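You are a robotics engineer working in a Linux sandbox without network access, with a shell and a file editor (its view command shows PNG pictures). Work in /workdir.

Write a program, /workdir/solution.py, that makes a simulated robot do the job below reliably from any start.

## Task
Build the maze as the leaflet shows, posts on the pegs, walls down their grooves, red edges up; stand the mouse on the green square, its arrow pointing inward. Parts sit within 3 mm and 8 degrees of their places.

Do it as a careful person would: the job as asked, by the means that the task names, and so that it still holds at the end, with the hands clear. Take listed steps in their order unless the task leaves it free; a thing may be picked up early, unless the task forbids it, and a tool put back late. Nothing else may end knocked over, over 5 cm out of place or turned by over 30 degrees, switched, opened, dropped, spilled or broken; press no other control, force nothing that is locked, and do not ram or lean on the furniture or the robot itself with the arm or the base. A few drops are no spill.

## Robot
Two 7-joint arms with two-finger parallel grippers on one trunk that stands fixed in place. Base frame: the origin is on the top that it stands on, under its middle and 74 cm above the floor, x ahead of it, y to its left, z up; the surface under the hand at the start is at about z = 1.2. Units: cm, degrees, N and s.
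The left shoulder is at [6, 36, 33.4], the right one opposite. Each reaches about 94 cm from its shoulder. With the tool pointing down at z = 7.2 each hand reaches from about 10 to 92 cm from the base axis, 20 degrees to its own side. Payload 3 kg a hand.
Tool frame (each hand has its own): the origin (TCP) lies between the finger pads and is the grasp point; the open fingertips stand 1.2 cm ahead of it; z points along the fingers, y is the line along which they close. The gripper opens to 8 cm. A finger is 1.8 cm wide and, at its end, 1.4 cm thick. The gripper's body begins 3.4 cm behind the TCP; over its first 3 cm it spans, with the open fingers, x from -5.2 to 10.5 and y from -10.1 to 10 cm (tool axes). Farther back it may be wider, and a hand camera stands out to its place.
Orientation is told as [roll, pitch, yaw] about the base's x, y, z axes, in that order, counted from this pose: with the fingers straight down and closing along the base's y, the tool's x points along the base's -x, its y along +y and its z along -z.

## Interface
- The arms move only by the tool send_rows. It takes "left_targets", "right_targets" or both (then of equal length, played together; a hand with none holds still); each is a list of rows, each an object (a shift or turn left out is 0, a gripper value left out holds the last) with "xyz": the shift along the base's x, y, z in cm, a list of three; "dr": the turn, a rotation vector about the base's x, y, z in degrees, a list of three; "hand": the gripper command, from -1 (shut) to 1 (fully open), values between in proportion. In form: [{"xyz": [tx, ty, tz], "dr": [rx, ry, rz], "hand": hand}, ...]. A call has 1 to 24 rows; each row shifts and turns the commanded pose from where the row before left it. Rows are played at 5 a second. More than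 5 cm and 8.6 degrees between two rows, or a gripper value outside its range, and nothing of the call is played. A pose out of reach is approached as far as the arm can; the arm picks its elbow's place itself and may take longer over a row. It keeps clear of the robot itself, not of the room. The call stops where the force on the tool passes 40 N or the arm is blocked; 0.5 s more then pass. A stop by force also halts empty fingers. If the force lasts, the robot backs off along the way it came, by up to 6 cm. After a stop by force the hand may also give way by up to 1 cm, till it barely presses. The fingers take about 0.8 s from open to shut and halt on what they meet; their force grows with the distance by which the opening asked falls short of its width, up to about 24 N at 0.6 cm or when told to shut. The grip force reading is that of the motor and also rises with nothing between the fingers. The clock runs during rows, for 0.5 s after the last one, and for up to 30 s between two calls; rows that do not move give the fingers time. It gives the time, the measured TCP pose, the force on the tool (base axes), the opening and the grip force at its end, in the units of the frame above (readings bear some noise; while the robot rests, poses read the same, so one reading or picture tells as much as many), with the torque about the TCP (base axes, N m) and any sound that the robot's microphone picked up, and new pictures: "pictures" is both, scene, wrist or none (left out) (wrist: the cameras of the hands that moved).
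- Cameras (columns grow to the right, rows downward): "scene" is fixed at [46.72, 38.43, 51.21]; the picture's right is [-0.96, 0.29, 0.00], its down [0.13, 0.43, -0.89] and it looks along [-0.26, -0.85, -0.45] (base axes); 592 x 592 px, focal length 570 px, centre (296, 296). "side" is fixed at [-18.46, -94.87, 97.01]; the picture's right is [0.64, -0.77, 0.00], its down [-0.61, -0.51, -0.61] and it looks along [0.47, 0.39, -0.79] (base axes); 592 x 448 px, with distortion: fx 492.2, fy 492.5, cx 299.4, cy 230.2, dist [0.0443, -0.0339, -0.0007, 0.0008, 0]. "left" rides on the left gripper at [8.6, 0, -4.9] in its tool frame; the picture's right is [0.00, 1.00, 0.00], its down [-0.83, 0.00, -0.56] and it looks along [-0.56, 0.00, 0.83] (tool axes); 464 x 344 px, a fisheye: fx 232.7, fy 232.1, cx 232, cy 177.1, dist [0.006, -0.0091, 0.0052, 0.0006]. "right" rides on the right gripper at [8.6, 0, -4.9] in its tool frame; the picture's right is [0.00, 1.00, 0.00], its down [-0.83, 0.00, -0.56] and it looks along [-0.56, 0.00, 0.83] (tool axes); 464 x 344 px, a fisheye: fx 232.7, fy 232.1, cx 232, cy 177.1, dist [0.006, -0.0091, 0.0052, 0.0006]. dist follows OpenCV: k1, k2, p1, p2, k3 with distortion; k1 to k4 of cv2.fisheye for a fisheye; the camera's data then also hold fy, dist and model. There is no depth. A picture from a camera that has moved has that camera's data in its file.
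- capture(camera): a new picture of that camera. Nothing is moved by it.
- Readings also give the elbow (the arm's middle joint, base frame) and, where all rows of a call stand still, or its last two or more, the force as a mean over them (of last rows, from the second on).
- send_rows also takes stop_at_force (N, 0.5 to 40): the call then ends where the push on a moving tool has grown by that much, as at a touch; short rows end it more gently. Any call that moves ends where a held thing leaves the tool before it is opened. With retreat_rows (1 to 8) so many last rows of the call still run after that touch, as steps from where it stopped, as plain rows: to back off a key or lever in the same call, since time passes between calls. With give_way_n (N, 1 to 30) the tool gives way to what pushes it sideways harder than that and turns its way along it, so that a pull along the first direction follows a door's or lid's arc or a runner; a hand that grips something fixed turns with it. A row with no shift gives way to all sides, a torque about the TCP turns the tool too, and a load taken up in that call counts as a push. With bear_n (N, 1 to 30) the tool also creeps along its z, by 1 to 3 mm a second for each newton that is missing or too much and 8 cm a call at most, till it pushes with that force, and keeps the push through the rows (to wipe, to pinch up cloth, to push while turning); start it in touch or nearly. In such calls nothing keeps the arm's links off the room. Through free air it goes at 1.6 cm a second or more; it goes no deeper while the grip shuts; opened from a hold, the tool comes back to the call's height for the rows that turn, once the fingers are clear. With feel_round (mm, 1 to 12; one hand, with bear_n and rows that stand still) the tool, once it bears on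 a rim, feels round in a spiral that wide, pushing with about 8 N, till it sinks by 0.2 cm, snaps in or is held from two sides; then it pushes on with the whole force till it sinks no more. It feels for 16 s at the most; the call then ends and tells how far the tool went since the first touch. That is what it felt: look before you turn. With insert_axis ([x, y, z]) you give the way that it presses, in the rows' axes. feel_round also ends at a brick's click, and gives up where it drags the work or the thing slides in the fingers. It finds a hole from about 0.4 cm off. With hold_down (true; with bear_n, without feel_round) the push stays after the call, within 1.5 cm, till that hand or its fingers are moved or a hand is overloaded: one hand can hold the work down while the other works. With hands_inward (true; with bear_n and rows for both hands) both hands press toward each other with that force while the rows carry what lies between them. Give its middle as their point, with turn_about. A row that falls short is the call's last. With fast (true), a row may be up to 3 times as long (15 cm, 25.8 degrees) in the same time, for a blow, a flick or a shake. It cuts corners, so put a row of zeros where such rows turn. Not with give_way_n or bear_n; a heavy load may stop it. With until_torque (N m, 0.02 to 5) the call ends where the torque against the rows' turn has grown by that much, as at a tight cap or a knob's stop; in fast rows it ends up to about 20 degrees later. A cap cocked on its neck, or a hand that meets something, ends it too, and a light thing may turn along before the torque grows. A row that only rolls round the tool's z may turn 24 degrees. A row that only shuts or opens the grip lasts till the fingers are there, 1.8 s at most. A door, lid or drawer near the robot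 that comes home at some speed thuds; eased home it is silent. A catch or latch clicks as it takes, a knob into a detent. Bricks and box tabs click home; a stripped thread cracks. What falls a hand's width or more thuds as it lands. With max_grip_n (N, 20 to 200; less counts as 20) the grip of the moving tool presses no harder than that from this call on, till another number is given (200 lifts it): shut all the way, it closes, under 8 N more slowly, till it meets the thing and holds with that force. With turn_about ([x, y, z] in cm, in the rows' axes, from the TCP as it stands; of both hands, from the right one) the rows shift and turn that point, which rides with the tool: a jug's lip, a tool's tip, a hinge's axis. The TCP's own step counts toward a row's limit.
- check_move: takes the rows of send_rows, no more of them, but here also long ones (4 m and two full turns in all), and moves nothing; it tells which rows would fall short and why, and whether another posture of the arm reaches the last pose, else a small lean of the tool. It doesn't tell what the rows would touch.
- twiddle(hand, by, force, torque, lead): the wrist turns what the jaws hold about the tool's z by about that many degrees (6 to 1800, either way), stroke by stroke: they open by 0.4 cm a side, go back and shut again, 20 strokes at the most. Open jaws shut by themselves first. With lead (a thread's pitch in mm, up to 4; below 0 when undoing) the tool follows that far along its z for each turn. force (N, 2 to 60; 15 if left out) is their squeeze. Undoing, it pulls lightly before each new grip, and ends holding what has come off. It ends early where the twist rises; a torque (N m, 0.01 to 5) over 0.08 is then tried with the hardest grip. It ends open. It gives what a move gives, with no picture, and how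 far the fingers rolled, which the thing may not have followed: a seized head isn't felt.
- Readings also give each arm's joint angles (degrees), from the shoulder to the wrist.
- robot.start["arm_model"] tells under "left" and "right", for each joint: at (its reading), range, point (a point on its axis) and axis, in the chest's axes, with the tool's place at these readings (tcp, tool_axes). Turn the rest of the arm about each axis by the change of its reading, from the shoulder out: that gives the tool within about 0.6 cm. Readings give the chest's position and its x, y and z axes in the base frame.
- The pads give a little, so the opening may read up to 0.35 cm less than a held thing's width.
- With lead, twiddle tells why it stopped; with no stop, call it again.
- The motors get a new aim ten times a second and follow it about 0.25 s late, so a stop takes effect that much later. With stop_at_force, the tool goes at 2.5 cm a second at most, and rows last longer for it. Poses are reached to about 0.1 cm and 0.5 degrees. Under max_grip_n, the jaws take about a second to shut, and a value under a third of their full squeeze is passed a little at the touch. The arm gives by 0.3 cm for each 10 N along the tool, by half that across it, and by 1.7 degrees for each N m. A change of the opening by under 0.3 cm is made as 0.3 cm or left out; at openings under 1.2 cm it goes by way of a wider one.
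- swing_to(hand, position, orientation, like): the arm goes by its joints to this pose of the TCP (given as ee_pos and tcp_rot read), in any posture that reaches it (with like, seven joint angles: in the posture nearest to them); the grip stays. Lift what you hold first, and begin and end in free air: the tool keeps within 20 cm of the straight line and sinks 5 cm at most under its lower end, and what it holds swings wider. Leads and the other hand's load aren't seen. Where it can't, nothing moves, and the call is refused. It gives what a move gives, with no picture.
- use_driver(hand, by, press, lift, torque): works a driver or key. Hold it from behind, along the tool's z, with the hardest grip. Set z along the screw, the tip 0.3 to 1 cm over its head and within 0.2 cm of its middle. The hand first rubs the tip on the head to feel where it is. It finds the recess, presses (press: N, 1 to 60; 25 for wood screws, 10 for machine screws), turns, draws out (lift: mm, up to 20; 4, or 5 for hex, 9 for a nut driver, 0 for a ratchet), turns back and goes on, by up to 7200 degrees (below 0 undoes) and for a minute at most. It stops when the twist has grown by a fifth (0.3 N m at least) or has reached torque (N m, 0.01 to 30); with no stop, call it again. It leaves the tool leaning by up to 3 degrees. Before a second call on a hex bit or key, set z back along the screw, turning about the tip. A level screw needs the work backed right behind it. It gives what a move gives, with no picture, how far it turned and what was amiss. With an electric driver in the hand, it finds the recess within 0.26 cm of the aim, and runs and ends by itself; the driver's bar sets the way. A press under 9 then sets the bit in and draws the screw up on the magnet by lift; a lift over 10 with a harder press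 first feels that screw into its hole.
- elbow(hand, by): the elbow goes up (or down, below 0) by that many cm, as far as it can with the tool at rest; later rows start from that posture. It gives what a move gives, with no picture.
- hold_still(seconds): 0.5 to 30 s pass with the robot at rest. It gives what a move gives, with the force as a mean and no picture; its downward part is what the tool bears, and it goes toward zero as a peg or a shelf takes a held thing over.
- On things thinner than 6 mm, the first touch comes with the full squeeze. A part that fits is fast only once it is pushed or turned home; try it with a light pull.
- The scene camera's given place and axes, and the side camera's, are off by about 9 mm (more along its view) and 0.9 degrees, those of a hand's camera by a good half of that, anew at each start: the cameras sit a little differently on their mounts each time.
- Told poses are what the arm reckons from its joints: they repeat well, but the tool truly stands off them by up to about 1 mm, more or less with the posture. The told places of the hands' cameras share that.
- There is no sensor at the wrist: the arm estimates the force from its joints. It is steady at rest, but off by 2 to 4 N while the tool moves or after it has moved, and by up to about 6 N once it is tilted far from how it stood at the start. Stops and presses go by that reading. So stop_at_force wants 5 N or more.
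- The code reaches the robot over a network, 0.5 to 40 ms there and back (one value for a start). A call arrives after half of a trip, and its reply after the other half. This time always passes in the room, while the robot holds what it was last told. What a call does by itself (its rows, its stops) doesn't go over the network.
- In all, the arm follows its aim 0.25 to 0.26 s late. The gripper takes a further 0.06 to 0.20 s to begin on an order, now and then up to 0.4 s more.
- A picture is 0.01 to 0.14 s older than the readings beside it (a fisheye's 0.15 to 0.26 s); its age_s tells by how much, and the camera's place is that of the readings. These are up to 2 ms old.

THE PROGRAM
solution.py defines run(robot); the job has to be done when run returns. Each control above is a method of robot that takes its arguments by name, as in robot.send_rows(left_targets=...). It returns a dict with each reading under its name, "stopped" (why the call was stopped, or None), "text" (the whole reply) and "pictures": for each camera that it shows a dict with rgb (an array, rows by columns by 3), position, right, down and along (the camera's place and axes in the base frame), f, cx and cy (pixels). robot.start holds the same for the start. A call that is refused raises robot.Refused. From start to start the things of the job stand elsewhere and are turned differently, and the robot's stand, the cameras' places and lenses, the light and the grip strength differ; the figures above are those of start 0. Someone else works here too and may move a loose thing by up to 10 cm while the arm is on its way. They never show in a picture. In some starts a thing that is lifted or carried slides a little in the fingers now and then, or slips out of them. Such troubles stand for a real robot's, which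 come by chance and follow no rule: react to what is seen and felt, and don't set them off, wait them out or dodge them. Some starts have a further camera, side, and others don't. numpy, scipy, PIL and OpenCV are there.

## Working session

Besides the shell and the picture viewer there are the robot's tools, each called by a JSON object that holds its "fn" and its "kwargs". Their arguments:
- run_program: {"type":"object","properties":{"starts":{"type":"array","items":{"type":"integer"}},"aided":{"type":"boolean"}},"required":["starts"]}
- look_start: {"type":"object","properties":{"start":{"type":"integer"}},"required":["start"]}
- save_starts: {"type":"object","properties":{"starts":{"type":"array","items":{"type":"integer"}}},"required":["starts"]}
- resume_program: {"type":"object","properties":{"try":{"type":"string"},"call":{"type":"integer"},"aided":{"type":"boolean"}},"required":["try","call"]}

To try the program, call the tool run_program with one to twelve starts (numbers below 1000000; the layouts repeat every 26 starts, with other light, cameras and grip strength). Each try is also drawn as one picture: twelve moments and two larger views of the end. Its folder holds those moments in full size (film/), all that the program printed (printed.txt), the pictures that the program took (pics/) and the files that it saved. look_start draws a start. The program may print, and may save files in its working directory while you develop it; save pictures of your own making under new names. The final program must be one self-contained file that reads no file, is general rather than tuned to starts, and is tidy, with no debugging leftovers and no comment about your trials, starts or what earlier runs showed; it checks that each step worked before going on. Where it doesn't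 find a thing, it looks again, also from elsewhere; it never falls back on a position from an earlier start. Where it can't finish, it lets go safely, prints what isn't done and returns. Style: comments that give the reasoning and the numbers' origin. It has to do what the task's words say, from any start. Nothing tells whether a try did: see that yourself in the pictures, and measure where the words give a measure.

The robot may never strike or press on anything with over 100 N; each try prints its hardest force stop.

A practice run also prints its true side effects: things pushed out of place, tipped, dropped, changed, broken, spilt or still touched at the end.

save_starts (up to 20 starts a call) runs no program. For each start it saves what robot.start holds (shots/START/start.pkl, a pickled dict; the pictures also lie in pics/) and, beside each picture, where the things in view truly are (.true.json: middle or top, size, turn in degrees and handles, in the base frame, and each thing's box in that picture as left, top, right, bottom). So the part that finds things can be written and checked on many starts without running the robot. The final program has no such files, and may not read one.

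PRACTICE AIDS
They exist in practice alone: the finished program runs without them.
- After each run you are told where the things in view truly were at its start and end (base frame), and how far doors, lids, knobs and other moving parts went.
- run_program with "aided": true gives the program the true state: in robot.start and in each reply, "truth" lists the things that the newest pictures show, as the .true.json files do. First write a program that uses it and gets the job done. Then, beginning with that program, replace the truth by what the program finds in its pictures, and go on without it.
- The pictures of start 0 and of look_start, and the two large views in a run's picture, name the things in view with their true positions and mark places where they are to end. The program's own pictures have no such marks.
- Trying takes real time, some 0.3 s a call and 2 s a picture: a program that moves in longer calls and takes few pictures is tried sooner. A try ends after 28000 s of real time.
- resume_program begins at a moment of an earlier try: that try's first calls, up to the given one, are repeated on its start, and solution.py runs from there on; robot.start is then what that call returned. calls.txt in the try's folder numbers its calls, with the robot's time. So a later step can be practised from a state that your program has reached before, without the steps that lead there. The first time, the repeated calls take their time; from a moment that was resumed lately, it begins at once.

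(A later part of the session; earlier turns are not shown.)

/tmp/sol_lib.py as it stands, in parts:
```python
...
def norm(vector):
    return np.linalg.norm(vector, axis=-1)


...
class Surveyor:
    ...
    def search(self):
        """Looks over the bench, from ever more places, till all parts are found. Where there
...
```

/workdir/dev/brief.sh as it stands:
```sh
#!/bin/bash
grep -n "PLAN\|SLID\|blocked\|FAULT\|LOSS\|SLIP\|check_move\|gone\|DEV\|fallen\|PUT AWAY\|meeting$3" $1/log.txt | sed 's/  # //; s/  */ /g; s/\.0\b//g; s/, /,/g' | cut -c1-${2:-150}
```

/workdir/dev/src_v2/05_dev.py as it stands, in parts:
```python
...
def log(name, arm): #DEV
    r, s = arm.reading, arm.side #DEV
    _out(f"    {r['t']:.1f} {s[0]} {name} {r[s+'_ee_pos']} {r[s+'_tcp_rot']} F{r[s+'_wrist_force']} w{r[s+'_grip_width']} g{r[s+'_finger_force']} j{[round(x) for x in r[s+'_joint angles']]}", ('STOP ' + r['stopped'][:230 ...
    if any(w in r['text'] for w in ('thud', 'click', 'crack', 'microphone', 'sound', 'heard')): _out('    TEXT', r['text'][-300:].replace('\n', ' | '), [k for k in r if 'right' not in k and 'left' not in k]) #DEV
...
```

```bash
cd /workdir; cat /tmp/d1.txt | tail -3; grep -n -A16 "PLAN" runs/026_start68/log.txt | cut -c1-200 | head -48
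```

```text
19 ('wall', (1, 0), (2, 0)) left wall [ 18.1 -19.9] ([0.0, 0.0, 2.8], [0.0, 1.0, 0.0], 0, 0, -3) 0.6 relay [40. 19.]
19 ('mouse', (0.5, 0.5)) right mouse [ 12.5 -59.1] ([-1.5, 0.0, 2.3], [-1.0, 0.0, 0.0], 12, 0, 0) 3.0 direct short 0.0
19 carries 18 cpu 118
40:  # PLAN ('wall', (2, 0), (3, 0)) left wall [16.8 35.2  1.8] ('DRAG', array([1.1, 7.9, 0. ]), array([17.9, 38.7,  5. ,  4.3, 59.9, -7.4])) 9.16 relay
41-    759.5 l rows [20.28, 75.38, 49.62] [0.1, 0.0, 25.1] F[0.9, -2.0, 0.4] w0.0 g23.2 j[-67, -25, -2, 120, -1, 85, -44] 
42-    763.0 r swing(0) [47.24, -43.31, 49.62] [0.1, -0.2, -0.2] F[-1.4, 0.6, -0.2] w1.65 g0.0 j[-9, -25, -1, 120, 0, 85, -10] 
43-    765.0 l swing(1) [17.82, 38.63, 11.46] [0.6, 60.3, -8.0] F[1.7, -0.5, 1.8] w0.0 g23.8 j[-34, 1, 33, 166, -9, 73, -2] 
44-    767.8 l rows [17.88, 38.78, 5.78] [-0.7, 60.0, -8.7] F[0.4, -0.1, 2.2] w0.0 g22.9 j[-36, 17, 29, 163, -20, 64, 8] 
45-  # gone wall [16.8 35.2  1.8]
46-    769.9 l rows [17.99, 38.8, 5.0] [-0.7, 59.9, -8.8] F[0.7, 0.1, 4.3] w0.0 g23.0 j[-36, 19, 28, 162, -21, 63, 9] STOP stopped in row 8 (left hand): the force on the tool changed by as much as was
47-    774.6 l rows [19.11, 46.57, 5.05] [-1.3, 60.1, -9.2] F[1.6, -0.8, 13.2] w0.0 g23.3 j[-39, 19, 18, 158, -31, 66, 3] 
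48-    775.8 l rows [19.01, 46.55, 9.13] [-0.9, 59.4, -8.8] F[1.1, 0.1, 1.6] w0.0 g23.2 j[-39, 8, 21, 162, -26, 70, -2] 
49-    778.2 l swing(1) [34.31, -2.36, 23.17] [0.2, 34.2, -120.0] F[1.5, -0.8, 0.6] w0.0 g22.9 j[7, 12, 58, 125, -38, 76, -34] 
50-  # view v007 cpu 65
51-  # board share 0.8791208791208791 [ 3.632e+01  1.740e+00 -9.300e-01  3.000e-02 -2.400e-01  3.700e-01]
52-  # adjust [ 3.6399e+01  1.5550e+00  0.0000e+00  0.0000e+00  0.0000e+00 -9.0000e-03] [-0.128 -0.429 -0.659 -0.049  0.201  0.211  0.271  0.037 -0.929 -0.143
53- -0.187  0.366] [-0.   0.  -0.1 -0.  -0.1  0.1]
54-    781.1 l swing(8) [35.16, 3.51, 22.49] [0.2, 17.2, -59.3] F[1.3, -0.3, 1.0] w0.0 g23.2 j[-3, -2, 52, 134, -2, 64, -9] 
55-  # view v008 cpu 65
56-  # sight board 0.93 [-0.02   0.168 -0.084  0.057  0.023  0.053]
--
68:  # PLAN ('wall', (2, 0), (3, 0)) left wall [17.7 42.3  1.8] ([3.0, 0.0, 2.8], [0.0, 1.0, 0.0], 36, 0, 0) 5.95 direct short 1.4
69-    792.8 l rows [21.21, 35.41, 21.15] [0.0, 34.1, 0.2] F[2.6, -0.9, 1.3] w2.01 g0.0 j[-18, -44, 22, 173, 12, 84, -11] 
70-    796.5 l swing(2) [18.6, 49.13, 9.33] [-0.1, 36.0, 82.1] F[0.2, -2.2, 1.0] w2.01 g0.1 j[8, -29, -82, 172, -23, 52, 39] 
71-  # view v011 cpu 69
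72-  #   seen wall [17.52 42.35 -0.  ] 82.0 1.0
73-  # again [-0. -0. -0.  0. -0.  0.] 1.0
74-  # check_move: left hand would fall short: row 1 (row 1: the arm would meet the robot's body; short by 4.6 cm and 0.0 degrees; another posture of the arm reaches the last pose) [8.0, -29.0, -82.0,
75-  # FAULT the wall cannot be taken as planned
76:  # PLAN ('wall', (2, 0), (3, 0)) left wall [17.5 42.4  1.8] ([3.6, 0.0, 2.9], [0.0, 1.0, 0.0], 48, 0, 0) 6.66 direct short 2.0
77-    801.4 l rows [18.62, 49.14, 9.35] [-0.1, 35.9, 82.1] F[-0.2, -2.1, 0.9] w2.01 g0.1 j[8, -29, -82, 172, -23, 52, 39] 
78-    803.1 l swing(4) [18.63, 49.72, 9.38] [0.3, 48.0, 82.2] F[-0.5, -1.7, 1.2] w2.01 g0.1 j[2, 3, -61, 164, 21, 63, 4] 
79-  # view v012 cpu 72
80-  #   seen wall [17.54 42.33  0.  ] 82.0 1.0
81-  # again [ 0.   -0.    0.    0.    0.    0.01] 1.0
82-    805.1 l rows [18.29, 47.92, 6.12] [-0.5, 48.1, 81.6] F[-0.2, -0.4, 3.1] w2.01 g0.1 j[-4, 13, -49, 164, 33, 59, -6] 
83-    807.3 l rows [18.03, 45.9, 2.97] [0.2, 48.0, 82.1] F[-0.5, -1.9, 2.2] w2.01 g0.0 j[-7, 21, -41, 164, 45, 56, -14] 
84-    808.2 l rows [18.03, 45.9, 2.96] [0.2, 48.0, 82.1] F[-0.6, -1.9, 2.2] w0.95 g32.0 j[-7, 21, -40, 164, 45, 56, -14] 
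85-    809.9 l rows [18.59, 49.7, 9.4] [0.3, 48.0, 82.1] F[0.2, -1.1, 2.3] w0.95 g31.9 j[-4, 2, -56, 164, 20, 62, 4] 
86-    811.9 l swing(0) [38.91, 33.0, 11.0] [6.1, 46.0, -2.3] F[2.0, -0.6, 0.3] w0.95 g32.5 j[34, 18, -27, 136, 4, 74, -3] 
87-    814.4 l swing(1) [22.03, -6.79, 10.63] [0.2, 48.1, -89.6] F[2.2, -0.3, -0.4] w0.95 g31.7 j[71, 32, 4, 109, -13, 86, -8] 
88-  # view v013 cpu 72
89-  # held [-0.11 -0.03 -0.04  0.01  0.02  0.05] 0.84 0.9 
90-  # sight board 0.88 [ 0.052 -0.046  0.003 -0.054 -0.041 -0.028]
91-    817.3 l rows [21.85, -7.05, 8.22] [-0.1, 47.7, -90.3] F[1.4, 0.8, 0.3] w0.95 g31.7 j[71, 35, 4, 108, -13, 84, -8] 
92-    818.0 l rows [21.97, -6.98, 7.99] [-0.1, 47.7, -90.3] F[1.1, 0.7, 0.9] w0.95 g31.3 j[71, 35, 4, 108, -14, 84, -8] 
--
112:  # PLAN ('mouse', (0.5, 0.5)) left mouse [ 34.3 -28.5   1.1] ([-1.5, 0.0, 2.2], [-1.0, 0.0, 0.0], -10, 0, 0) 1.34 direct short 0.0
113-    839.2 l rows [21.95, -3.31, 10.22] [0.1, 0.0, -120.1] F[0.1, -0.5, 1.4] w6.68 g0.0 j[62, 7, 5, 152, -2, 21, -51] 
114-    841.9 l swing(0) [34.25, -28.57, 8.73] [0.0, -10.2, -176.8] F[0.3, -1.8, 0.9] w6.68 g0.0 j[51, 49, 18, 84, -5, 53, -111] 
115-  # view v017 cpu 74
```

```bash
cd /workdir; sed -n '112,150p' runs/026_start68/log.txt | cut -c1-200; grep -h "result ('mouse" runs/023*/log.txt | cut -c1-150
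```

```text
  # PLAN ('mouse', (0.5, 0.5)) left mouse [ 34.3 -28.5   1.1] ([-1.5, 0.0, 2.2], [-1.0, 0.0, 0.0], -10, 0, 0) 1.34 direct short 0.0
    839.2 l rows [21.95, -3.31, 10.22] [0.1, 0.0, -120.1] F[0.1, -0.5, 1.4] w6.68 g0.0 j[62, 7, 5, 152, -2, 21, -51] 
    841.9 l swing(0) [34.25, -28.57, 8.73] [0.0, -10.2, -176.8] F[0.3, -1.8, 0.9] w6.68 g0.0 j[51, 49, 18, 84, -5, 53, -111] 
  # view v017 cpu 74
  #   seen mouse [ 34.06 -28.62   0.  ] 95.7 0.9
  # again [ 0.    0.06 -0.    0.   -0.    2.27] 0.85
    843.9 l rows [34.05, -28.65, 5.5] [0.1, -10.1, -172.2] F[0.4, -1.5, 1.3] w6.68 g0.1 j[52, 52, 17, 84, -4, 49, -107] 
    845.8 l rows [33.92, -28.66, 2.19] [0.0, -10.1, -171.8] F[-0.1, -1.8, 0.8] w6.68 g0.0 j[52, 55, 16, 83, -5, 46, -106] 
    847.2 l rows [33.9, -28.65, 2.19] [-0.1, -9.6, -171.8] F[-1.6, -3.1, 2.5] w2.23 g32.4 j[52, 55, 16, 83, -6, 46, -106] 
    848.7 l rows [34.04, -28.6, 8.67] [-0.2, -10.5, -172.1] F[0.2, -3.3, 1.1] w2.23 g32.0 j[50, 48, 18, 85, -4, 52, -106] 
    850.6 l swing(3) [34.38, -13.5, 16.6] [-6.4, 8.8, 138.2] F[0.3, -1.6, 0.1] w2.21 g32.4 j[57, 15, 4, 127, -19, 33, -145] 
    853.0 l swing(0) [25.31, 15.95, 9.98] [0.1, -9.8, 90.0] F[0.7, -2.0, 1.4] w2.21 g32.1 j[60, -10, -16, 172, -22, 26, -204] 
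  # view v018 cpu 75
  # held [-0.2  -0.14 -0.02  0.22  0.   -0.02] 0.72 0.81 
  # sight board 0.83 [-0.215  0.051  0.017 -0.001  0.08  -0.018]
    855.4 l rows [25.3, 16.08, 3.98] [0.0, -9.8, 90.1] F[0.5, -1.2, 0.2] w2.21 g32.0 j[59, 8, -16, 170, -27, 11, -199] 
    856.1 l rows [25.22, 16.17, 3.77] [0.0, -9.8, 90.0] F[1.0, -1.6, 0.5] w2.21 g32.2 j[59, 8, -16, 170, -28, 10, -199] 
    856.8 l rows [25.35, 16.23, 3.8] [0.1, -9.8, 90.1] F[0.4, -2.1, 0.0] w2.21 g32.0 j[59, 8, -16, 170, -28, 10, -199] 
    857.5 l rows [25.3, 16.13, 3.77] [0.1, -9.8, 89.6] F[0.2, -1.7, 0.2] w2.21 g31.6 j[59, 8, -16, 170, -28, 10, -199] 
    858.8 l rows [25.29, 16.16, 3.44] [0.1, -9.7, 89.5] F[0.4, -1.0, 3.7] w2.21 g32.2 j[54, 9, -12, 169, -32, 10, -196] 
  # seated [ 0.009 -0.    -0.039]
    860.7 l rows [25.28, 16.17, 3.44] [0.1, -9.8, 89.5] F[0.1, -1.2, -0.2] w2.91 g0.0 j[54, 9, -12, 169, -32, 10, -196] 
    862.0 l rows [25.22, 16.2, 8.77] [0.1, -9.8, 89.5] F[0.6, -1.5, 0.3] w2.91 g0.0 j[53, -7, -8, 173, -21, 22, -206] 
  # view v019 cpu 75
  # sight board 0.78 [-0.196  0.047  0.024 -0.036  0.055  0.015]
  # result ('mouse', (0.5, 0.5)) [-0.17 -0.07 -0.    0.   -0.   -1.18] 0.82 True
    863.8 l rows [25.22, 16.12, 9.31] [0.1, -9.8, 89.6] F[1.5, -1.4, 0.1] w2.91 g0.0 j[53, -8, -8, 173, -20, 24, -206] 
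    866.5 l swing(1) [45.73, 46.59, 26.68] [-7.6, 2.9, -119.5] F[0.9, -1.2, 0.2] w2.91 g0.0 j[-7, -17, -6, 146, -11, 55, -125] 
    869.1 l swing(2) [20.26, 75.35, 49.74] [-0.2, -0.3, 25.3] F[2.2, -2.5, -1.1] w2.91 g0.1 j[-67, -25, -2, 120, -1, 85, -44] 
  # result ('mouse', (0.5, 0.5)) [-0.06 -0.04 -0.   -0.01  0.    0.23] 0.92 True
  # result ('mouse', (0.5, 0.5)) [ 0.01  0.12 -0.   -0.01 -0.    0.13] 0.87 True
  # result ('mouse', (0.5, 0.5)) [-0.   -0.07  0.    0.01  0.    0.06] 0.95 True
  # result ('mouse', (0.5, 0.5)) [ 0.02 -0.02  0.    0.    0.    0.26] 0.82 True
  # result ('mouse', (0.5, 0.5)) [0.03 0.07 0.   0.   0.   0.38] 0.85 True
  # result ('mouse', (0.5, 0.5)) [ 0.02  0.07  0.   -0.01  0.   -0.08] 0.77 True
```

```bash
cd /workdir; for d in runs/020_* runs/023_* runs/025* runs/026*; do echo "$d: $(awk '/PLAN .*mouse \[/{f=1} f' $d/log.txt | grep "PLAN\|held\|sight board\|result\|again" | sed "s/  # //; s/('mouse', (0.5, 0.5))//; s/  */ /g" | cut -c1-105 | tr '\n' '|')"; done
```

```text
runs/020_start26: PLAN right mouse [ 7.5 -73.2 1.1] ([0.0, 0.0, 1.5], [-1.0, 0.0, 0.0], -10, 0, 0) 5.76 direct short 0.0|again [ 0. 0. 0. 0. -0. 0.15] 0.9|held [-0.1 0.11 -0.05 0.19 -0.07 0.01] 0.78 0.85 |sight board 0.68 [-0.082 -0.014 0.032 0.011 0.024 0.056]|sight board 0.62 [-0.086 -0.018 0.048 0.016 0.041 0.073]|result [ 0.05 -0.15 0. 0.02 -0. 0.35] 0.92|
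runs/020_start28: PLAN right mouse [ 10.6 -61.7 1.1] ([-1.5, 0.0, 2.1], [-1.0, 0.0, 0.0], 0, 0, 0) 3.57 direct short 0.0|again [0.01 0.05 0. 0. 0. 1.67] 0.82|held [-0.04 0.01 0. 0.03 -0.01 0.02] 0.77 0.79 |sight board 0.68 [-0.012 0.02 0.021 -0.024 0.005 0.003]|sight board 0.66 [-0.02 0.011 0.033 -0.031 -0.007 0.036]|result [-0.05 0.09 0. 0.01 0. 0.21] 0.82|
runs/020_start42: 
runs/020_start43: PLAN right mouse [ 19.1 -60.2 1.1] ([-1.5, 0.0, 2.4], [-1.0, 0.0, 0.0], 24, 0, 0) 1.33 direct short 0.0|again [-0. 0. 0. 0. 0. 0.03] 1.0|held [ 0.01 0.56 -0.92 9.36 0.03 -0.06] 0.68 0.84 SLID|sight board 0.8 [-0.018 0.033 0.042 -0.068 0.05 0.016]|held [-0.04 -0.04 -0.02 -0.02 0.03 -0.04] 0.74 0.74 |sight board 0.55 [-0.051 0.031 0.058 -0.077 0.021 0.023]|sight board 0.77 [-0.043 0.007 0.002 -0.003 -0.048 -0.011]|result [-0.05 0. 0. 0. 0. -0.77] 0.82|
runs/023_start54: PLAN right mouse [ 10.7 -61.6 1.1] ([-1.5, 0.0, 2.2], [1.0, -0.0, 0.0], -10, 0, 0) 3.65 direct short 0.0|again [ 0. -0. -0. -0. -0. -0.16] 0.92|held [ 0.14 -0.03 0.01 -0.14 0. -0.02] 0.76 0.82 |sight board 0.81 [ 0.079 -0.069 -0.009 0.016 0.001 0.051]|sight board 0.77 [ 0.026 -0.06 -0.02 -0.04 0.013 -0.011]|result [-0.06 -0.04 -0. -0.01 0. 0.23] 0.92 True|
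runs/023_start57: 
runs/023_start62: PLAN right mouse [ 33. -82.5 1.1] ([0.0, 0.0, 1.5], [1.0, -0.0, 0.0], -10, 0, 0) 5.67 direct short 0.0|again [ 0. -0.01 -0. -0. -0. -0.17] 0.92|held [ 0.07 -0.15 0.02 -0.03 -0.07 -0.03] 0.64 0.67 |sight board 0.77 [ 0.032 -0.049 -0.008 -0.023 -0.073 0.008]|sight board 0.73 [ 0.005 -0.028 -0.002 0.053 -0.064 0.033]|result [ 0.01 0.12 -0. -0.01 -0. 0.13] 0.87 True|
runs/023_start63: PLAN right mouse [ 41.5 -44.1 1.1] ([-1.5, 0.0, 2.1], [-1.0, 0.0, 0.0], 0, 0, 0) 0.26 direct short 0.0|again [ 0. -0.03 0. 0. -0. -0.85] 0.9|held [ 0.11 -0.05 -0.21 -0.02 0.01 -0.06] 0.83 0.83 |sight board 0.58 [-0.011 0.045 0.047 -0.003 0.014 0.068]|sight board 0.62 [ 0.014 0.066 0.039 -0.04 0.023 0.052]|result [-0. -0.07 0. 0.01 0. 0.06] 0.95 True|
runs/023_start66: PLAN right mouse [ 15.9 -59.7 1.1] ([-1.5, 0.0, 2.2], [-1.0, 0.0, 0.0], -10, 0, 0) 3.99 direct short 0.0|again [ 0. 0. 0. 0. -0. 0.11] 0.97|held [ 0.01 0.07 0.03 0.04 -0.05 0.04] 0.93 0.97 |sight board 0.7 [-0.066 0.002 0.043 -0.075 0.046 -0.041]|sight board 0.71 [-0.063 0.012 0.044 -0.107 0.012 -0.009]|result [ 0.02 -0.02 0. 0. 0. 0.26] 0.82 True|
runs/023_start68: 
runs/023_start71: PLAN right mouse [ 12.5 -59. 1.1] ([-1.5, 0.0, 2.3], [-1.0, 0.0, 0.0], 12, 0, 0) 2.69 direct short 0.0|again [ 0. 0. -0. 0. -0. 0.06] 1.0|held [ 0.02 0.02 -0. -0.01 -0.03 0.02] 0.81 0.84 |sight board 0.77 [-0.034 0.02 0.035 -0.042 -0.01 0.014]|sight board 0.83 [-0.033 0.033 0.032 -0.033 0.007 0.037]|result [0.03 0.07 0. 0. 0. 0.38] 0.85 True|
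runs/023_start75: PLAN right mouse [ 11.3 -18.7 1.1] ([-1.5, 0.0, 2.2], [1.0, -0.0, 0.0], -10, 0, 0) 3.61 direct short 0.0|again [-0. -0. -0. -0. -0. -0.09] 0.9|held [ 0.04 -0.07 -0.01 -0.04 -0.03 -0.04] 0.77 0.81 |sight board 0.8 [ 0.031 -0.028 -0.017 -0.115 -0.05 0.081]|sight board 0.72 [ 0.044 -0.033 -0.019 -0.111 -0.055 0.082]|result [ 0.02 0.07 0. -0.01 0. -0.08] 0.77 True|
runs/025_start57: PLAN right mouse [ 39.1 -62.3 1.1] ([-1.5, 0.0, 2.3], [-1.0, 0.0, 0.0], 12, 0, 0) 1.64 direct short 0.0|again [ 0. -0.02 0. 0. -0. -0.7 ] 0.92|held [ 0. -0.13 -0.01 0.13 -0.01 -0.02] 0.82 0.85 |sight board 0.68 [-0.133 0.041 0.005 -0.035 0.023 0.007]|sight board 0.62 [-0.115 0.029 0.028 0.005 0.005 0.107]|result [-0.05 -0.04 0. 0.01 0. -0.32] 0.87 True|
runs/026_start68: PLAN left mouse [ 34.3 -28.5 1.1] ([-1.5, 0.0, 2.2], [-1.0, 0.0, 0.0], -10, 0, 0) 1.34 direct short 0.0|again [ 0. 0.06 -0. 0. -0. 2.27] 0.85|held [-0.2 -0.14 -0.02 0.22 0. -0.02] 0.72 0.81 |sight board 0.83 [-0.215 0.051 0.017 -0.001 0.08 -0.018]|sight board 0.78 [-0.196 0.047 0.024 -0.036 0.055 0.015]|result [-0.17 -0.07 -0. 0. -0. -1.18] 0.82 True|
```

```bash
cd /workdir; cat > dev/res.py <<'EOF'
import sys,re,glob,numpy as np
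R={'post':[],'wall':[],'mouse':[]}
for d in sys.argv[1:]:
    for l in open(d+'/log.txt'):
        m=re.search(r"result \('(\w+)'.*?\)\) \[([^\]]*)\] ([\d.]+) (\w+)",l)
        if m: R[m.group(1)].append([float(x) for x in m.group(2).split()]+[float(m.group(3)),m.group(4)=='True'])
for k,v in R.items():
    v=np.array(v); n=np.linalg.norm(v[:,:3],axis=1); a=np.linalg.norm(v[:,3:6],axis=1)
    print(k,len(v),'pos',np.percentile(n,[50,90,97,100]).round(2),'ang',np.percentile(a,[50,90,97,100]).round(1),'share',np.percentile(v[:,6],[0,5,50]),'felt',v[:,7].mean().round(2))
    for r in v[(n>0.18)|(a>3.5)|(v[:,6]<0.55)]: print('   ',r)
EOF
python dev/res.py runs/023*; for d in runs/023*; do echo $d $(grep -c "blocked \[" $d/log.txt) blocked, $(grep -c "FAULT" $d/log.txt) faults, $(grep -c SLID $d/log.txt) slid, $(grep -c LOSS $d/log.txt) loss $(grep -c "gone" $d/log.txt) gone; done; for s in 54 62 63 66 71 75; do echo == $s; bash dev/brief.sh runs/023_start$s 150 | grep -v "direct short\|blocked"; done
```

```text
post 48 pos [0.03 0.05 0.06 0.08] ang [0.1 0.3 0.4 0.4] share [0.75 0.96 1.  ] felt 1.0
wall 72 pos [0.08 0.15 0.23 0.32] ang [0.2 0.6 1.  1.6] share [0.75 0.79 0.88] felt 0.86
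    [-0.01  0.   -0.19 -0.11  0.57  0.28  1.    0.  ]
    [-0.01  0.02  0.28 -0.48 -0.86  0.32  0.88  0.  ]
    [-0.    0.01  0.32 -0.36  0.42  0.2   0.88  0.  ]
    [ 0.02 -0.01 -0.24  0.24 -0.78  0.03  1.    0.  ]
    [-0.01 -0.   -0.19  0.1   0.41  0.03  0.94  0.  ]
    [ 0.01 -0.   -0.18  0.03 -1.13 -0.27  0.97  0.  ]
mouse 6 pos [0.07 0.1  0.11 0.12] ang [0.2 0.3 0.4 0.4] share [0.77   0.7825 0.86  ] felt 1.0
runs/023_start54 0 blocked, 0 faults, 0 slid, 0 loss 0 gone
runs/023_start57 3 blocked, 21 faults, 0 slid, 5 loss 8 gone
runs/023_start62 1 blocked, 0 faults, 0 slid, 0 loss 0 gone
runs/023_start63 1 blocked, 0 faults, 0 slid, 1 loss 0 gone
runs/023_start66 1 blocked, 0 faults, 1 slid, 0 loss 0 gone
runs/023_start68 1 blocked, 4 faults, 0 slid, 0 loss 3 gone
runs/023_start71 2 blocked, 0 faults, 3 slid, 0 loss 0 gone
runs/023_start75 0 blocked, 3 faults, 0 slid, 0 loss 0 gone
== 54
205:PLAN ('post',(2,2)) right post [ 10.7 -21.9 1.8] ([0,0,3],[0,1,0],60,0,0) 2.31 relay
216:PUT AWAY right post
261:PLAN ('post',(1,2)) right post [10.6 -3.2 1.8] ([0,0,2.9],[0,1,0],48,0,0) 2.58 relay
273:PUT AWAY right post
512:PLAN ('wall',(2,0),(3,0)) right wall [ 17.3 -31.1 1.8] ([4.4,0,2.9],[0,1,0],48,0,3) 3.96 relay
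523:PUT AWAY right wall
592:PLAN ('wall',(1,0),(2,0)) right wall [ 12.9 -47.9 1.8] ([0,0,2.9],[0,1,0],48,11,-34) 5.29 relay
603:PUT AWAY right wall
== 62
== 63
160: 90.4 r SLIPPED [29.18,31.43,13.94] [-7.8,0.4,171] F[-0.5,2.2,-1.6] w0 g25.4 j[43,44,32,93,-30,44,-83] STOP stopped (right hand): the held thing l
162:LOSS a post slipped out of the fingers [ 29.3 31.8 11.2 -1.5 -11.6 170.6]
211:fallen post [28.17 34.81 0.85] [ 0.03 -1. -0. ] area 4.2 shares [0.46,0.51,0.59,0.59]
344:PLAN ('post',(3,2)) left post [ 17. -30.8 1.8] ([1.1,0,3],[0,1,0],60,0,0) 3.22 relay
356:PUT AWAY left post
402:PLAN ('post',(2,2)) right post [28.2 34.8 0.8] ([0,-0.6,0.4],[-1,0,0],0,0,0) 5.85 relay
424:PUT AWAY right post
425:meeting cost 3.74172853894894
439:PUT AWAY left post
752:PLAN ('wall',(2,0),(3,0)) right wall [16.5 28.5 1.8] ([-3,0,2.8],[0,1,0],-22,0,16) 4.24 relay
765:PUT AWAY right wall
== 66
291:PLAN ('post',(3,2)) right post [ 10.9 -25. 1.8] ([0,0,3],[0,1,0],60,-4,-32) 5.72 relay
304:PUT AWAY right post
309:held [ 0.4 0.07 -0.18 -0. 0.08 0.03] 0.04 0.3 SLID
== 71
384:held [-0.32 0.04 -0.14 0.11 2.95 -0.27] 0.64 0.81 SLID
523:PLAN ('wall',(2,0),(3,0)) left wall [ 18.9 -31.9 1.8] ([-1.8,0,2.8],[0,1,0],-22,0,-25) 4.72 relay
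537:PUT AWAY left wall
541:held [-7.600e-01 -4.000e-02 -1.400e-01 0.000e+00 1.114e+01 1.000e-02] 0.1 0.55 SLID
641:held [-0.56 0.03 0.17 -0. 10.51 -0.03] 0.66 0.93 SLID
== 75
297:check_move: left hand would fall short: row 1 (row 1: the arm would meet the robot's body; short by 3.3 cm and 3 degrees; another posture of the a
309:check_move: left hand would fall short: row 1 (row 1: the arm would meet the robot's body; short by 1 cm and 2 degrees; another posture of the arm
322:check_move: left hand would fall short: row 1 (row 1: the arm would meet the robot's body; short by 2.7 cm and 3 degrees; another posture of the a
332:check_move: left hand would fall short: row 1 (row 1: the arm would meet the robot's body; short by 2.7 cm and 5 degrees; another posture of the a
337:check_move: left hand would fall short: row 1 (row 1: the arm would meet the robot's body; short by 3.4 cm and 22 degrees; another posture of the 
342:check_move: left hand would fall short: row 1 (row 1: the arm would meet the robot's body; short by 0.9 cm and 2 degrees; another posture of the a
343:FAULT no clear way for the left arm
383:PLAN ('post',(2,2)) left post [10.2 -4.8 1.8] ([1.1,0,3],[0,1,0],60,0,0) 2.62 relay
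396:PUT AWAY left post
606:check_move: right hand would fall short: row 1 (row 1: the arm would meet the other arm; short by 0.9 cm and 2 degrees; no clear posture reaches t
615:check_move: right hand would fall short: row 1 (row 1: the arm would meet the other arm; short by 1 cm and 2 degrees; no clear posture reaches the
620:check_move: right hand would fall short: row 1 (row 1: the arm would meet the other arm; short by 0.6 cm and 1 degrees; no clear posture reaches t
625:check_move: right hand would fall short: row 1 (row 1: the arm would meet the other arm; short by 0.5 cm and 1 degrees; no clear posture reaches t
626:FAULT no clear way for the right arm
633:check_move: right hand would fall short: row 1 (row 1: the arm would meet the other arm; short by 0.2 cm and 6 degrees; no clear posture reaches t
638:check_move: right hand would fall short: row 1 (row 1: the arm would meet the other arm; short by 0.3 cm and 7 degrees; no clear posture reaches t
643:check_move: right hand would fall short: row 1 (row 1: the arm would meet the other arm; short by 0.2 cm and 6 degrees; no clear posture reaches t
648:check_move: right hand would fall short: row 1 (row 1: the arm would meet the other arm; short by 0.3 cm and 7 degrees; no clear posture reaches t
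649:FAULT no clear way for the right arm
747:PLAN ('wall',(2,0),(3,0)) right wall [ 8.4 20.9 1.8] ([0,0,2.8],[0,1,0],-22,-3,45) 4 relay
757:PUT AWAY right wall
763: 677.9 r rows [44.45,-46.87,6.83] [0.3,-21.8,-179.9] F[1.7,-1.4,-2.1] w0.96 g29.2 j[-51,20,35,140,-24,48,-176] STOP stopped in row 4 (right hand):
764: 682.6 r rows [44.69,-46.99,4.39] [0.9,-21.3,-180] F[2.4,-1.5,-2.3] w0.96 g28.9 j[-49,24,32,139,-29,45,-172] STOP stopped in row 20 (right hand): 
```

```bash
cd /workdir; sed -n '291,320p' runs/023_start66/log.txt | cut -c1-180; echo; sed -n '523,548p' runs/023_start71/log.txt | cut -c1-180; echo; sed -n '757,770p' runs/023_start75/log.txt | cut -c1-290
```

```text
  # PLAN ('post', (3, 2)) right post [ 10.9 -25.    1.8] ([0.0, 0.0, 3.0], [0.0, 1.0, 0.0], 60, -4, -32) 5.72 relay
    230.5 r rows [20.3, -75.35, 49.7] [-0.2, 0.0, -24.8] F[0.6, -0.1, -0.2] w3.36 g0.0 j[-71, -25, 1, 120, 0, 85, -45] 
    232.9 l swing(2) [63.96, 19.11, 43.54] [14.7, -6.3, -17.4] F[-1.0, -2.5, -0.2] w2.27 g0.1 j[8, 4, 13, 101, -17, 71, 9] 
    236.4 l swing(2) [20.36, 75.35, 49.69] [0.1, 0.2, 24.7] F[1.3, -0.5, 0.2] w2.27 g0.1 j[-67, -25, -2, 120, -1, 85, -44] 
    238.5 r swing(0) [40.43, -40.07, 22.29] [2.0, 35.8, 16.6] F[-1.3, 0.0, -2.3] w3.36 g0.1 j[-29, -4, 27, 139, -7, 80, -15] 
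    240.5 r swing(0) [12.02, -21.33, 9.53] [-8.0, 59.8, 65.3] F[0.0, -0.6, -1.9] w3.36 g0.0 j[15, 16, 52, 158, -15, 74, 15] 
  # view v033 cpu 24
  #   seen post [ 11.01 -25.11  -0.  ] 104.4 1.0
  # again [-0.   -0.   -0.    0.    0.    0.02] 1.0
    242.5 r rows [11.58, -23.29, 6.21] [-7.6, 60.0, 65.7] F[0.4, 0.9, -0.8] w3.36 g0.1 j[17, 23, 45, 160, -22, 69, 20] 
    244.6 r rows [11.04, -25.15, 2.99] [-7.5, 59.5, 65.7] F[0.4, -0.7, -1.4] w3.36 g0.1 j[20, 30, 38, 160, -29, 63, 25] 
    245.7 r rows [11.04, -25.14, 3.0] [-7.5, 59.5, 65.8] F[0.0, -0.4, -1.1] w1.54 g42.4 j[20, 30, 38, 160, -29, 63, 25] 
    247.4 r rows [12.16, -21.35, 9.47] [-7.6, 59.7, 65.7] F[0.8, -0.7, -2.2] w1.54 g43.1 j[15, 16, 51, 158, -15, 74, 14] 
  # PUT AWAY right post
    251.8 r swing(1) [39.64, -30.88, 15.62] [-11.1, 50.3, 25.3] F[-0.9, 0.8, -2.5] w1.54 g42.8 j[-7, 13, 25, 134, -21, 85, 1] 
    254.0 r swing(2) [42.32, -67.82, 30.35] [-20.9, 41.0, -20.3] F[-0.7, -0.7, -3.1] w1.54 g42.8 j[-29, 11, 0, 109, -27, 96, -11] 
    256.6 r swing(0) [36.58, -86.58, 9.48] [-0.4, 59.9, -0.2] F[-1.1, 0.3, -4.0] w1.54 g43.3 j[-44, 52, -2, 80, -37, 95, -33] 
  # view v034 cpu 27
  # held [ 0.4   0.07 -0.18 -0.    0.08  0.03] 0.04 0.3 SLID
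  #   seen wall [ 17.44 -74.9   -0.  ] 136.8 1.0
  #   seen wall [ 24.44 -73.29  -0.  ] 99.7 1.0
    260.5 r rows [36.58, -86.58, 4.52] [0.6, 59.8, 0.6] F[-0.6, 0.5, -2.5] w1.54 g42.9 j[-44, 58, -3, 77, -36, 93, -32] 
    263.8 r rows [36.55, -86.59, 2.95] [0.7, 59.9, 0.7] F[-0.1, 0.8, -2.8] w1.54 g42.5 j[-44, 61, -3, 76, -36, 92, -32] STOP stopped in row 13 (right hand): the force on the tool c
  # set down [-0.01  -0.042 -0.05 ]
    265.2 r rows [36.54, -86.59, 2.95] [0.7, 59.9, 0.7] F[0.0, 0.6, -3.3] w2.24 g0.0 j[-44, 61, -3, 76, -36, 92, -32] 
    266.5 r rows [36.58, -86.52, 8.47] [0.7, 59.8, 0.7] F[-0.3, -1.2, -5.0] w2.24 g0.0 j[-43, 54, -3, 80, -36, 95, -33] 
    267.3 r rows [36.53, -86.5, 9.2] [0.7, 59.8, 0.7] F[-1.4, -0.8, -3.8] w2.24 g0.0 j[-43, 53, -3, 80, -36, 95, -34] 
  # PLAN ('post', (3, 2)) right post [ 36.6 -86.5   1.8] ([0.0, 0.0, 2.8], [0.0, 1.0, 0.0], 0, 0, 0) 0.4 direct short 0.0
    269.0 r rows [36.57, -86.54, 9.24] [0.7, 59.9, 0.7] F[-1.3, -1.0, -3.8] w2.63 g0.0 j[-43, 53, -4, 80, -36, 95, -34] 
    270.6 r swing(0) [44.38, -87.49, 11.65] [-6.7, 21.3, 0.5] F[-1.5, 0.0, -2.2] w2.63 g0.1 j[-52, 37, 4, 97, -27, 58, -33] 

  # PLAN ('wall', (2, 0), (3, 0)) left wall [ 18.9 -31.9   1.8] ([-1.8, 0.0, 2.8], [0.0, 1.0, 0.0], -22, 0, -25) 4.72 relay
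    460.8 l rows [20.28, 75.38, 49.66] [0.0, -0.2, 25.0] F[-0.5, -0.5, 0.0] w3.48 g0.0 j[-67, -25, -3, 120, -1, 85, -44] 
    463.0 r swing(0) [47.84, -51.46, 27.16] [0.5, 0.2, -12.6] F[0.2, 0.9, 1.0] w1.65 g0.0 j[-19, -13, -2, 142, 0, 51, -8] 
    465.1 r swing(2) [20.26, -75.36, 49.68] [0.2, -0.2, -24.8] F[-0.4, 1.4, -0.2] w1.65 g0.1 j[-67, -25, -2, 120, -1, 85, -44] 
    467.6 l swing(0) [52.29, 56.68, 43.47] [9.0, 6.1, -29.0] F[0.2, -0.2, -1.4] w3.48 g0.1 j[-31, -12, 10, 118, -9, 71, -48] 
    470.0 l swing(8) [59.3, 13.09, 35.94] [13.0, 7.9, -86.3] F[-0.3, -1.0, 0.2] w3.48 g0.1 j[-5, 1, 32, 116, -16, 57, -52] 
    472.0 l swing(0) [19.47, -30.05, 9.34] [0.1, -21.9, -134.2] F[0.7, 1.1, 0.5] w3.48 g0.1 j[37, 47, 41, 107, -19, 27, -52] 
  # view v062 cpu 49
  #   seen wall [ 18.8  -31.86  -0.  ] 70.3 0.62
  # again [-0.04  0.08 -0.   -0.   -0.   -0.42] 0.59
    474.8 l rows [19.46, -30.34, 6.04] [0.0, -22.0, -134.7] F[0.6, 2.1, 0.1] w3.48 g0.1 j[39, 51, 39, 104, -20, 25, -53] 
    476.7 l rows [19.45, -30.18, 2.81] [-0.1, -22.0, -134.7] F[0.7, 0.2, -0.6] w3.48 g0.0 j[41, 55, 36, 103, -22, 22, -53] 
    477.8 l rows [19.37, -30.17, 2.83] [-0.3, -22.1, -134.0] F[-1.7, 0.0, 0.2] w1.18 g24.4 j[41, 55, 36, 103, -21, 22, -53] 
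    479.3 l rows [19.81, -30.35, 9.3] [0.4, -21.5, -134.8] F[5.9, -4.4, -5.4] w1.0 g25.7 j[38, 48, 41, 106, -19, 28, -53] 
  # PUT AWAY left wall
    483.6 l swing(1) [39.44, -15.07, 13.99] [7.5, 0.1, -179.5] F[-0.7, -0.7, 1.0] w0.97 g25.5 j[15, 31, 42, 118, -28, 35, -106] 
    486.2 l swing(0) [45.74, 18.22, 9.27] [0.2, -22.2, 134.9] F[-0.2, -0.2, -1.4] w0.97 g24.9 j[-15, 22, 40, 133, -26, 55, -179] 
  # view v063 cpu 51
  # held [-7.600e-01 -4.000e-02 -1.400e-01  0.000e+00  1.114e+01  1.000e-02] 0.1 0.55 SLID
    489.9 l rows [45.53, 18.32, 4.22] [-0.4, -32.9, 135.2] F[0.2, 0.2, -0.8] w0.97 g24.5 j[-8, 35, 34, 124, -32, 64, -174] 
    491.9 l rows [45.59, 18.23, 3.57] [-0.4, -33.1, 135.2] F[-1.2, 0.7, -0.1] w0.97 g25.4 j[-7, 36, 34, 123, -32, 64, -173] STOP stopped in row 7 (left hand): the force on the tool
  # set down [ 0.021 -0.055  0.882]
    492.8 l rows [45.59, 18.23, 3.57] [-0.4, -33.1, 135.2] F[-1.2, 0.8, -0.1] w1.88 g0.1 j[-7, 36, 34, 123, -32, 64, -173] 
    494.1 l rows [45.52, 18.28, 9.09] [-0.4, -33.1, 135.2] F[-0.2, -0.1, -3.0] w1.88 g0.1 j[-10, 28, 38, 125, -27, 69, -177] 
  # PLAN ('wall', (2, 0), (3, 0)) right wall [44.5 19.4  1.8] ([3.9, 0.0, 3.0], [0.0, 1.0, 0.0], 60, 0, 0) 7.31 direct short 2.0
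    495.8 r rows [20.35, -75.36, 49.74] [0.1, -0.1, -24.8] F[-1.4, 1.1, 0.1] w1.95 g0.1 j[-67, -25, -2, 120, -1, 85, -44] 

  # PUT AWAY right wall
    668.5 r swing(1) [28.63, 13.67, 13.46] [-14.8, 4.8, 123.6] F[0.3, 0.4, 0.7] w0.96 g29.1 j[6, 33, 62, 129, -67, 43, -9] 
    671.2 r swing(0) [47.41, -11.13, 12.84] [13.2, 6.5, 161.7] F[1.3, 1.0, -0.3] w0.96 g28.4 j[-22, 23, 56, 133, -44, 50, -95] 
    674.0 r swing(1) [44.4, -46.74, 9.34] [0.0, -22.0, 179.7] F[2.9, -0.6, -2.0] w0.96 g29.2 j[-60, 18, 44, 141, -23, 51, -176] 
  # view v074 cpu 81
  # held [-0.06  0.03 -0.01  0.02 -0.17  0.1 ] 0.36 0.4 
    677.9 r rows [44.45, -46.87, 6.83] [0.3, -21.8, -179.9] F[1.7, -1.4, -2.1] w0.96 g29.2 j[-51, 20, 35, 140, -24, 48, -176] STOP stopped in row 4 (right hand): the arm was blocked (forearm on something outside); the commanded pose is now the measured one
    682.6 r rows [44.69, -46.99, 4.39] [0.9, -21.3, -180.0] F[2.4, -1.5, -2.3] w0.96 g28.9 j[-49, 24, 32, 139, -29, 45, -172] STOP stopped in row 20 (right hand): the arm was blocked (forearm on something outside); the commanded pose is now the measured one
  # set down [ 0.395 -0.347  1.579]
    684.1 r rows [44.76, -47.07, 4.4] [1.0, -21.2, 180.0] F[2.1, -1.6, -1.9] w1.66 g0.1 j[-49, 24, 32, 139, -29, 45, -172] 
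    685.4 r rows [44.63, -46.99, 9.85] [0.9, -21.3, -180.0] F[2.0, -1.2, -0.8] w1.66 g0.1 j[-53, 15, 38, 141, -20, 50, -179] 
  # PLAN ('wall', (2, 0), (3, 0)) right wall [ 44.4 -46.7   1.8] ([0.0, 0.0, 2.8], [0.0, 1.0, 0.0], 0, 0, 0) 0.49 direct short 0.0
    687.0 r rows [44.64, -46.99, 9.84] [0.9, -21.3, -180.0] F[2.0, -1.4, -0.9] w1.96 g0.1 j[-53, 15, 38, 141, -20, 50, -179] 
    691.6 r swing(3) [44.41, -46.68, 9.32] [-0.1, 0.1, -0.2] F[1.1, 0.4, 0.7] w1.96 g0.1 j[-32, 6, 15, 156, -5, 18, -12] 
```

```bash
cd /workdir; sed -n '286,350p' runs/023_start75/log.txt | grep -v "REFUSED.* [12]$" | sed 's/\.0\b//g' | cut -c1-200 | head -40; echo; sed -n '596,655p' runs/023_start75/log.txt | grep -v "REFUSED.* [012]$\|check_move" | sed 's/\.0\b//g' | cut -c1-200 | head -30
```

```text
  # result ('post', (1, 2)) [ 0.01 -0.01  0.    0.01  0.03 -0.08] 1 True
  # PLAN ('post', (3, 2)) left post [31.8 43.3  1.8] ([0, 0, 2.8], [0, 1, 0], 0, 0, 0) 1.7 direct short 0
    208.1 l rows [41.24, 10.88, 9.51] [-0.4, 0.3, -90.1] F[1.6, 1, -1.1] w2.57 g0.1 j[24, 10, 11, 150, -5, 21, -51] 
  # REFUSED swing left [24, 10, 11, 150, -5, 21, -51] [45, -37, -86, 172, -76, 38, -40] [31.8 43.3  9.3] [  0.  -0. -73.] 3
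    210.1 l swing(2) [43.74, 36.81, 16.34] [7.8, 9.4, -77.9] F[1.1, 0.5, -0.7] w2.57 g0 j[32, -13, -35, 161, -40, 29, -46] 
    211.5 l swing(0) [38.42, 43.47, 14.39] [5.6, 6.9, -73.6] F[1.6, 0.9, -0.1] w2.57 g0 j[38, -25, -60, 167, -58, 33, -43] 
  # REFUSED swing left [38, -25, -60, 167, -58, 33, -43] [42, -31, -73, 170, -67, 36, -42] [35.2 44.3 12.1] [  3.   4. -73.] 0
    212.6 l rows [35.19, 44.28, 12.15] [3.1, 3.7, -72.7] F[1.9, 0.3, -0.8] w2.57 g0.1 j[34, -24, -64, 171, -58, 29, -47] 
  # REFUSED swing left [34, -24, -64, 171, -58, 29, -47] [45, -37, -86, 172, -76, 38, -40] [31.8 43.3  9.3] [  0.  -0. -73.] 0
  # check_move: left hand would fall short: row 1 (row 1: the arm would meet the robot's body; short by 3.3 cm and 3 degrees; another posture of the arm reaches the last pose) [34, -24, -64, 171, -58,
    215.9 l swing(11) [53.52, 57.07, 31.06] [-15.5, 74.5, -104.4] F[-0.3, -2, -1.7] w2.57 g0 j[11, 2, -15, 134, -80, 78, -49] 
    218.8 l swing(3) [52.9, 52.02, 16.62] [-13.6, 44.5, -115.9] F[-1.8, -0.8, -0.5] w2.57 g0 j[-65, 15, 58, 139, -81, 57, -56] 
  # REFUSED swing left [-65, 15, 58, 139, -81, 57, -56] [-135, 37, 94, 172, -76, 38, -40] [31.8 43.3  9.3] [  0.  -0. -73.] 3
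    220.5 l swing(3) [38.86, 49.82, 7.95] [-6.9, 20.7, -94.2] F[0.3, -0.1, -0.4] w2.57 g0 j[-98, 23, 74, 156, -77, 44, -48] 
    221.4 l swing(2) [36.32, 48.2, 7.36] [-5.7, 15.1, -88.8] F[2.2, 0.7, -0.4] w2.57 g0 j[-106, 24, 78, 160, -76, 41, -47] 
  # REFUSED swing left [-106, 24, 78, 160, -76, 41, -47] [-117, 30, 84, 164, -77, 41, -44] [34.3 46.5  7.5] [ -4.  10. -83.] 0
    223.7 l rows [34.27, 46.46, 7.59] [-3.4, 9.8, -83.1] F[0.7, -0.1, -0.5] w2.57 g0.1 j[-60, -1, 36, 169, -41, 15, -66] 
  # REFUSED swing left [-60, -1, 36, 169, -41, 15, -66] [-97, 18, 65, 171, -59, 27, -53] [28.  41.6  3.8] [-14.   1. -80.] 0
  # check_move: left hand would fall short: row 1 (row 1: the arm would meet the robot's body; short by 1 cm and 2 degrees; another posture of the arm reaches the last pose) [-60, -1, 36, 169, -41, 15
    226.3 l swing(0) [41.88, 59.83, 25.46] [16, 14.7, -60.2] F[-0.8, -0.3, -0.2] w2.57 g0 j[-4, -22, -29, 155, -45, 35, -59] 
  # REFUSED swing left [-4, -22, -29, 155, -45, 35, -59] [45, -37, -86, 172, -76, 38, -40] [31.8 43.3  9.3] [  0.  -0. -73.] 3
    227.8 l swing(0) [37.53, 54.23, 17.96] [10, 8.8, -64.4] F[1.3, 0.4, -1] w2.57 g0.1 j[20, -29, -57, 164, -60, 36, -50] 
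    228.7 l swing(0) [36.39, 51.97, 15.76] [7.8, 7, -66.3] F[0.9, 0.8, 0.4] w2.57 g0.1 j[26, -30, -64, 166, -64, 36, -48] 
  # REFUSED swing left [26, -30, -64, 166, -64, 36, -48] [33, -33, -72, 168, -68, 37, -45] [35.1 49.4 13.5] [  5.   5. -68.] 0
    229.6 l rows [35.1, 49.46, 13.51] [5.5, 4.7, -67.8] F[1.9, 0.5, -0.2] w2.57 g0 j[28, -27, -65, 169, -62, 31, -48] 
  # REFUSED swing left [28, -27, -65, 169, -62, 31, -48] [36, -32, -76, 171, -69, 35, -44] [33.6 46.7 11.6] [  3.   2. -70.] 0
    230.5 l rows [33.61, 46.67, 11.56] [3.2, 2.6, -70.2] F[0.6, 0.9, -0.3] w2.57 g0.2 j[26, -22, -63, 172, -57, 25, -52] 
  # REFUSED swing left [26, -22, -63, 172, -57, 25, -52] [45, -37, -86, 172, -76, 38, -40] [31.8 43.3  9.3] [  0.  -0. -73.] 0
  # check_move: left hand would fall short: row 1 (row 1: the arm would meet the robot's body; short by 2.7 cm and 3 degrees; another posture of the arm reaches the last pose) [26, -22, -63, 172, -57,
    233.7 l swing(1) [35.22, 49.36, 12.88] [5.5, 22.4, -123] F[1.3, 0.8, 0] w2.57 g0.1 j[-30, -8, -9, 166, -110, 3, -53] 
    236 l swing(4) [53.3, 46.63, 17.21] [28.6, 10.8, -106.8] F[2.3, 0.2, -1.2] w2.57 g0 j[-77, 13, 49, 144, -90, -4, -49] 
  # REFUSED swing left [-77, 13, 49, 144, -90, -4, -49] [-135, 37, 94, 172, -76, 38, -40] [31.8 43.3  9.3] [  0.  -0. -73.] 3
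    237.4 l swing(2) [41.98, 46.07, 9.56] [12.6, 0.6, -87.5] F[1, 1.3, -0.5] w2.57 g0.1 j[-104, 22, 70, 159, -82, 14, -45] 
  # REFUSED swing left [-104, 22, 70, 159, -82, 14, -45] [-112, 26, 76, 162, -80, 20, -44] [39.2 45.3  8.8] [  9.  -1. -83.] 0
    239 l rows [39.21, 45.25, 8.77] [9, -0.5, -83.1] F[0.8, 0.8, -0.5] w2.57 g0.1 j[-117, 40, 79, 162, -89, 34, -41] 
  # REFUSED swing left [-117, 40, 79, 162, -89, 34, -41] [-119, 30, 82, 165, -79, 26, -43] [36.6 44.5  8.6] [  5.  -1. -79.] 0
  # check_move: left hand would fall short: row 1 (row 1: the arm would meet the robot's body; short by 2.7 cm and 5 degrees; another posture of the arm reaches the last pose) [-117, 40, 79, 162, -89,
  # REFUSED swing left [-117, 40, 79, 162, -89, 34, -41] [-9, -32, 94, 166, -90, 88, -55] [32.6 10.6 32.1] [-130.   39.   66.] 3
  # REFUSED swing left [-117, 40, 79, 162, -89, 34, -41] [-103, 31, 81, 162, -89, 40, -43] [38.4 42.2  7.6] [   2.   13. -100.] 0
  # check_move: left hand would fall short: row 1 (row 1: the arm would meet the robot's body; short by 3.4 cm and 22 degrees; another posture of the arm reaches the last pose) [-117, 40, 79, 162, -89

  # result ('wall', (3, 1), (4, 1)) [ 0.1  -0.01  0.    0.03  0.13  0.02] 0.88 True
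  # PLAN ('wall', (1, 1), (1, 2)) right wall [29.1 37.2  1.8] ([0, 0, 2.8], [0, 1, 0], 0, 0, 0) 1.48 direct short 0
    509.1 r rows [31.59, -12.97, 9.47] [-0.1, -0.5, 89.9] F[0.9, 0.2, -1.6] w1.96 g0 j[56, -1, -15, 166, 0, 14, -48] 
    512 r swing(0) [44.09, 26.26, 27.58] [-20.1, -16.8, 104.7] F[0, -0.8, -0.1] w1.96 g0.1 j[14, 36, 52, 100, -50, 38, -13] 
  # REFUSED swing right [14, 36, 52, 100, -50, 38, -13] [39, 79, 67, 61, -68, 76, 50] [29.1 37.2  9.3] [-0.  0. 45.] 3
    513.4 r swing(1) [36.15, 34.9, 21.2] [-3.8, -15.5, 76.3] F[0.7, 0.8, 0.9] w1.96 g0.1 j[26, 58, 60, 80, -60, 57, 19] 
    514.5 r swing(3) [32.65, 36.97, 16.07] [1, -8.8, 61] F[0.2, -0.7, 0.6] w1.96 g0 j[34, 66, 60, 71, -60, 65, 34] 
  # REFUSED swing right [34, 66, 60, 71, -60, 65, 34] [38, 83, 74, 60, -76, 80, 51] [29.1 37.2  9.3] [-0.  0. 45.] 3
    515.3 r swing(2) [31.91, 37.2, 15.32] [1.2, -7.9, 59.3] F[0.5, 0.2, 0.8] w1.96 g0.1 j[35, 67, 59, 70, -60, 65, 35] 
    516.6 r rows [31.35, 37.3, 14.58] [1.2, -6.6, 57.6] F[1.4, 0.6, 1.1] w1.96 g0 j[32, 78, 76, 68, -77, 75, 40] 
  # REFUSED swing right [32, 78, 76, 68, -77, 75, 40] [39, 79, 67, 61, -68, 76, 50] [29.1 37.2  9.3] [-0.  0. 45.] 3
  # REFUSED swing right [32, 78, 76, 68, -77, 75, 40] [38, 83, 74, 60, -76, 80, 51] [29.1 37.2  9.3] [-0.  0. 45.] 3
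  # FAULT no clear way for the right arm
  # PLAN ('wall', (1, 1), (1, 2)) right wall [29.1 37.2  1.8] ([0, 0, 2.8], [0, 1, 0], 0, 0, 0) 1.48 direct short 0
    520.1 r rows [31.34, 37.3, 14.56] [1.2, -6.6, 57.6] F[1.5, 0.6, 0.9] w1.96 g0.2 j[32, 78, 76, 68, -77, 75, 40] 
  # REFUSED swing right [32, 78, 76, 68, -77, 75, 40] [38, 83, 74, 60, -76, 80, -129] [29.1 37.2  9.3] [   0.   -0. -135.] 3
  # REFUSED swing right [32, 78, 76, 68, -77, 75, 40] [39, 79, 67, 61, -68, 76, -130] [29.1 37.2  9.3] [   0.   -0. -135.] 3
  # REFUSED swing right [32, 78, 76, 68, -77, 75, 40] [38, 83, 74, 60, -76, 80, -129] [29.1 37.2  9.3] [   0.   -0. -135.] 3
  # REFUSED swing right [32, 78, 76, 68, -77, 75, 40] [39, 79, 67, 61, -68, 76, -130] [29.1 37.2  9.3] [   0.   -0. -135.] 3
  # FAULT no clear way for the right arm
  # PLAN ('wall', (1, 1), (1, 2)) right wall [ 27.4 -39.9   1.8] ([0, 0, 2.8], [0, 1, 0], 24, 0, 0) 1.99 direct short 0
    525.9 r rows [31.34, 37.3, 14.56] [1.2, -6.6, 57.6] F[1.6, 0.7, 1] w1.96 g0 j[32, 78, 76, 68, -77, 75, 40] 
    528.1 r swing(0) [47.88, -8.38, 11.15] [-19.6, 23, 49.8] F[1.1, 0.1, 0.1] w1.96 g0.1 j[12, 26, 30, 121, -40, 64, 14] 
    530.3 r swing(0) [27.39, -39.9, 9.26] [0, 23.9, 1.6] F[3.4, -1.4, -2.6] w1.96 g0.1 j[2, -10, -11, 173, -10, 41, -2] 
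  # view v061 cpu 55
  #   seen wall [ 27.27 -39.77   0.  ] 1.7 1
```

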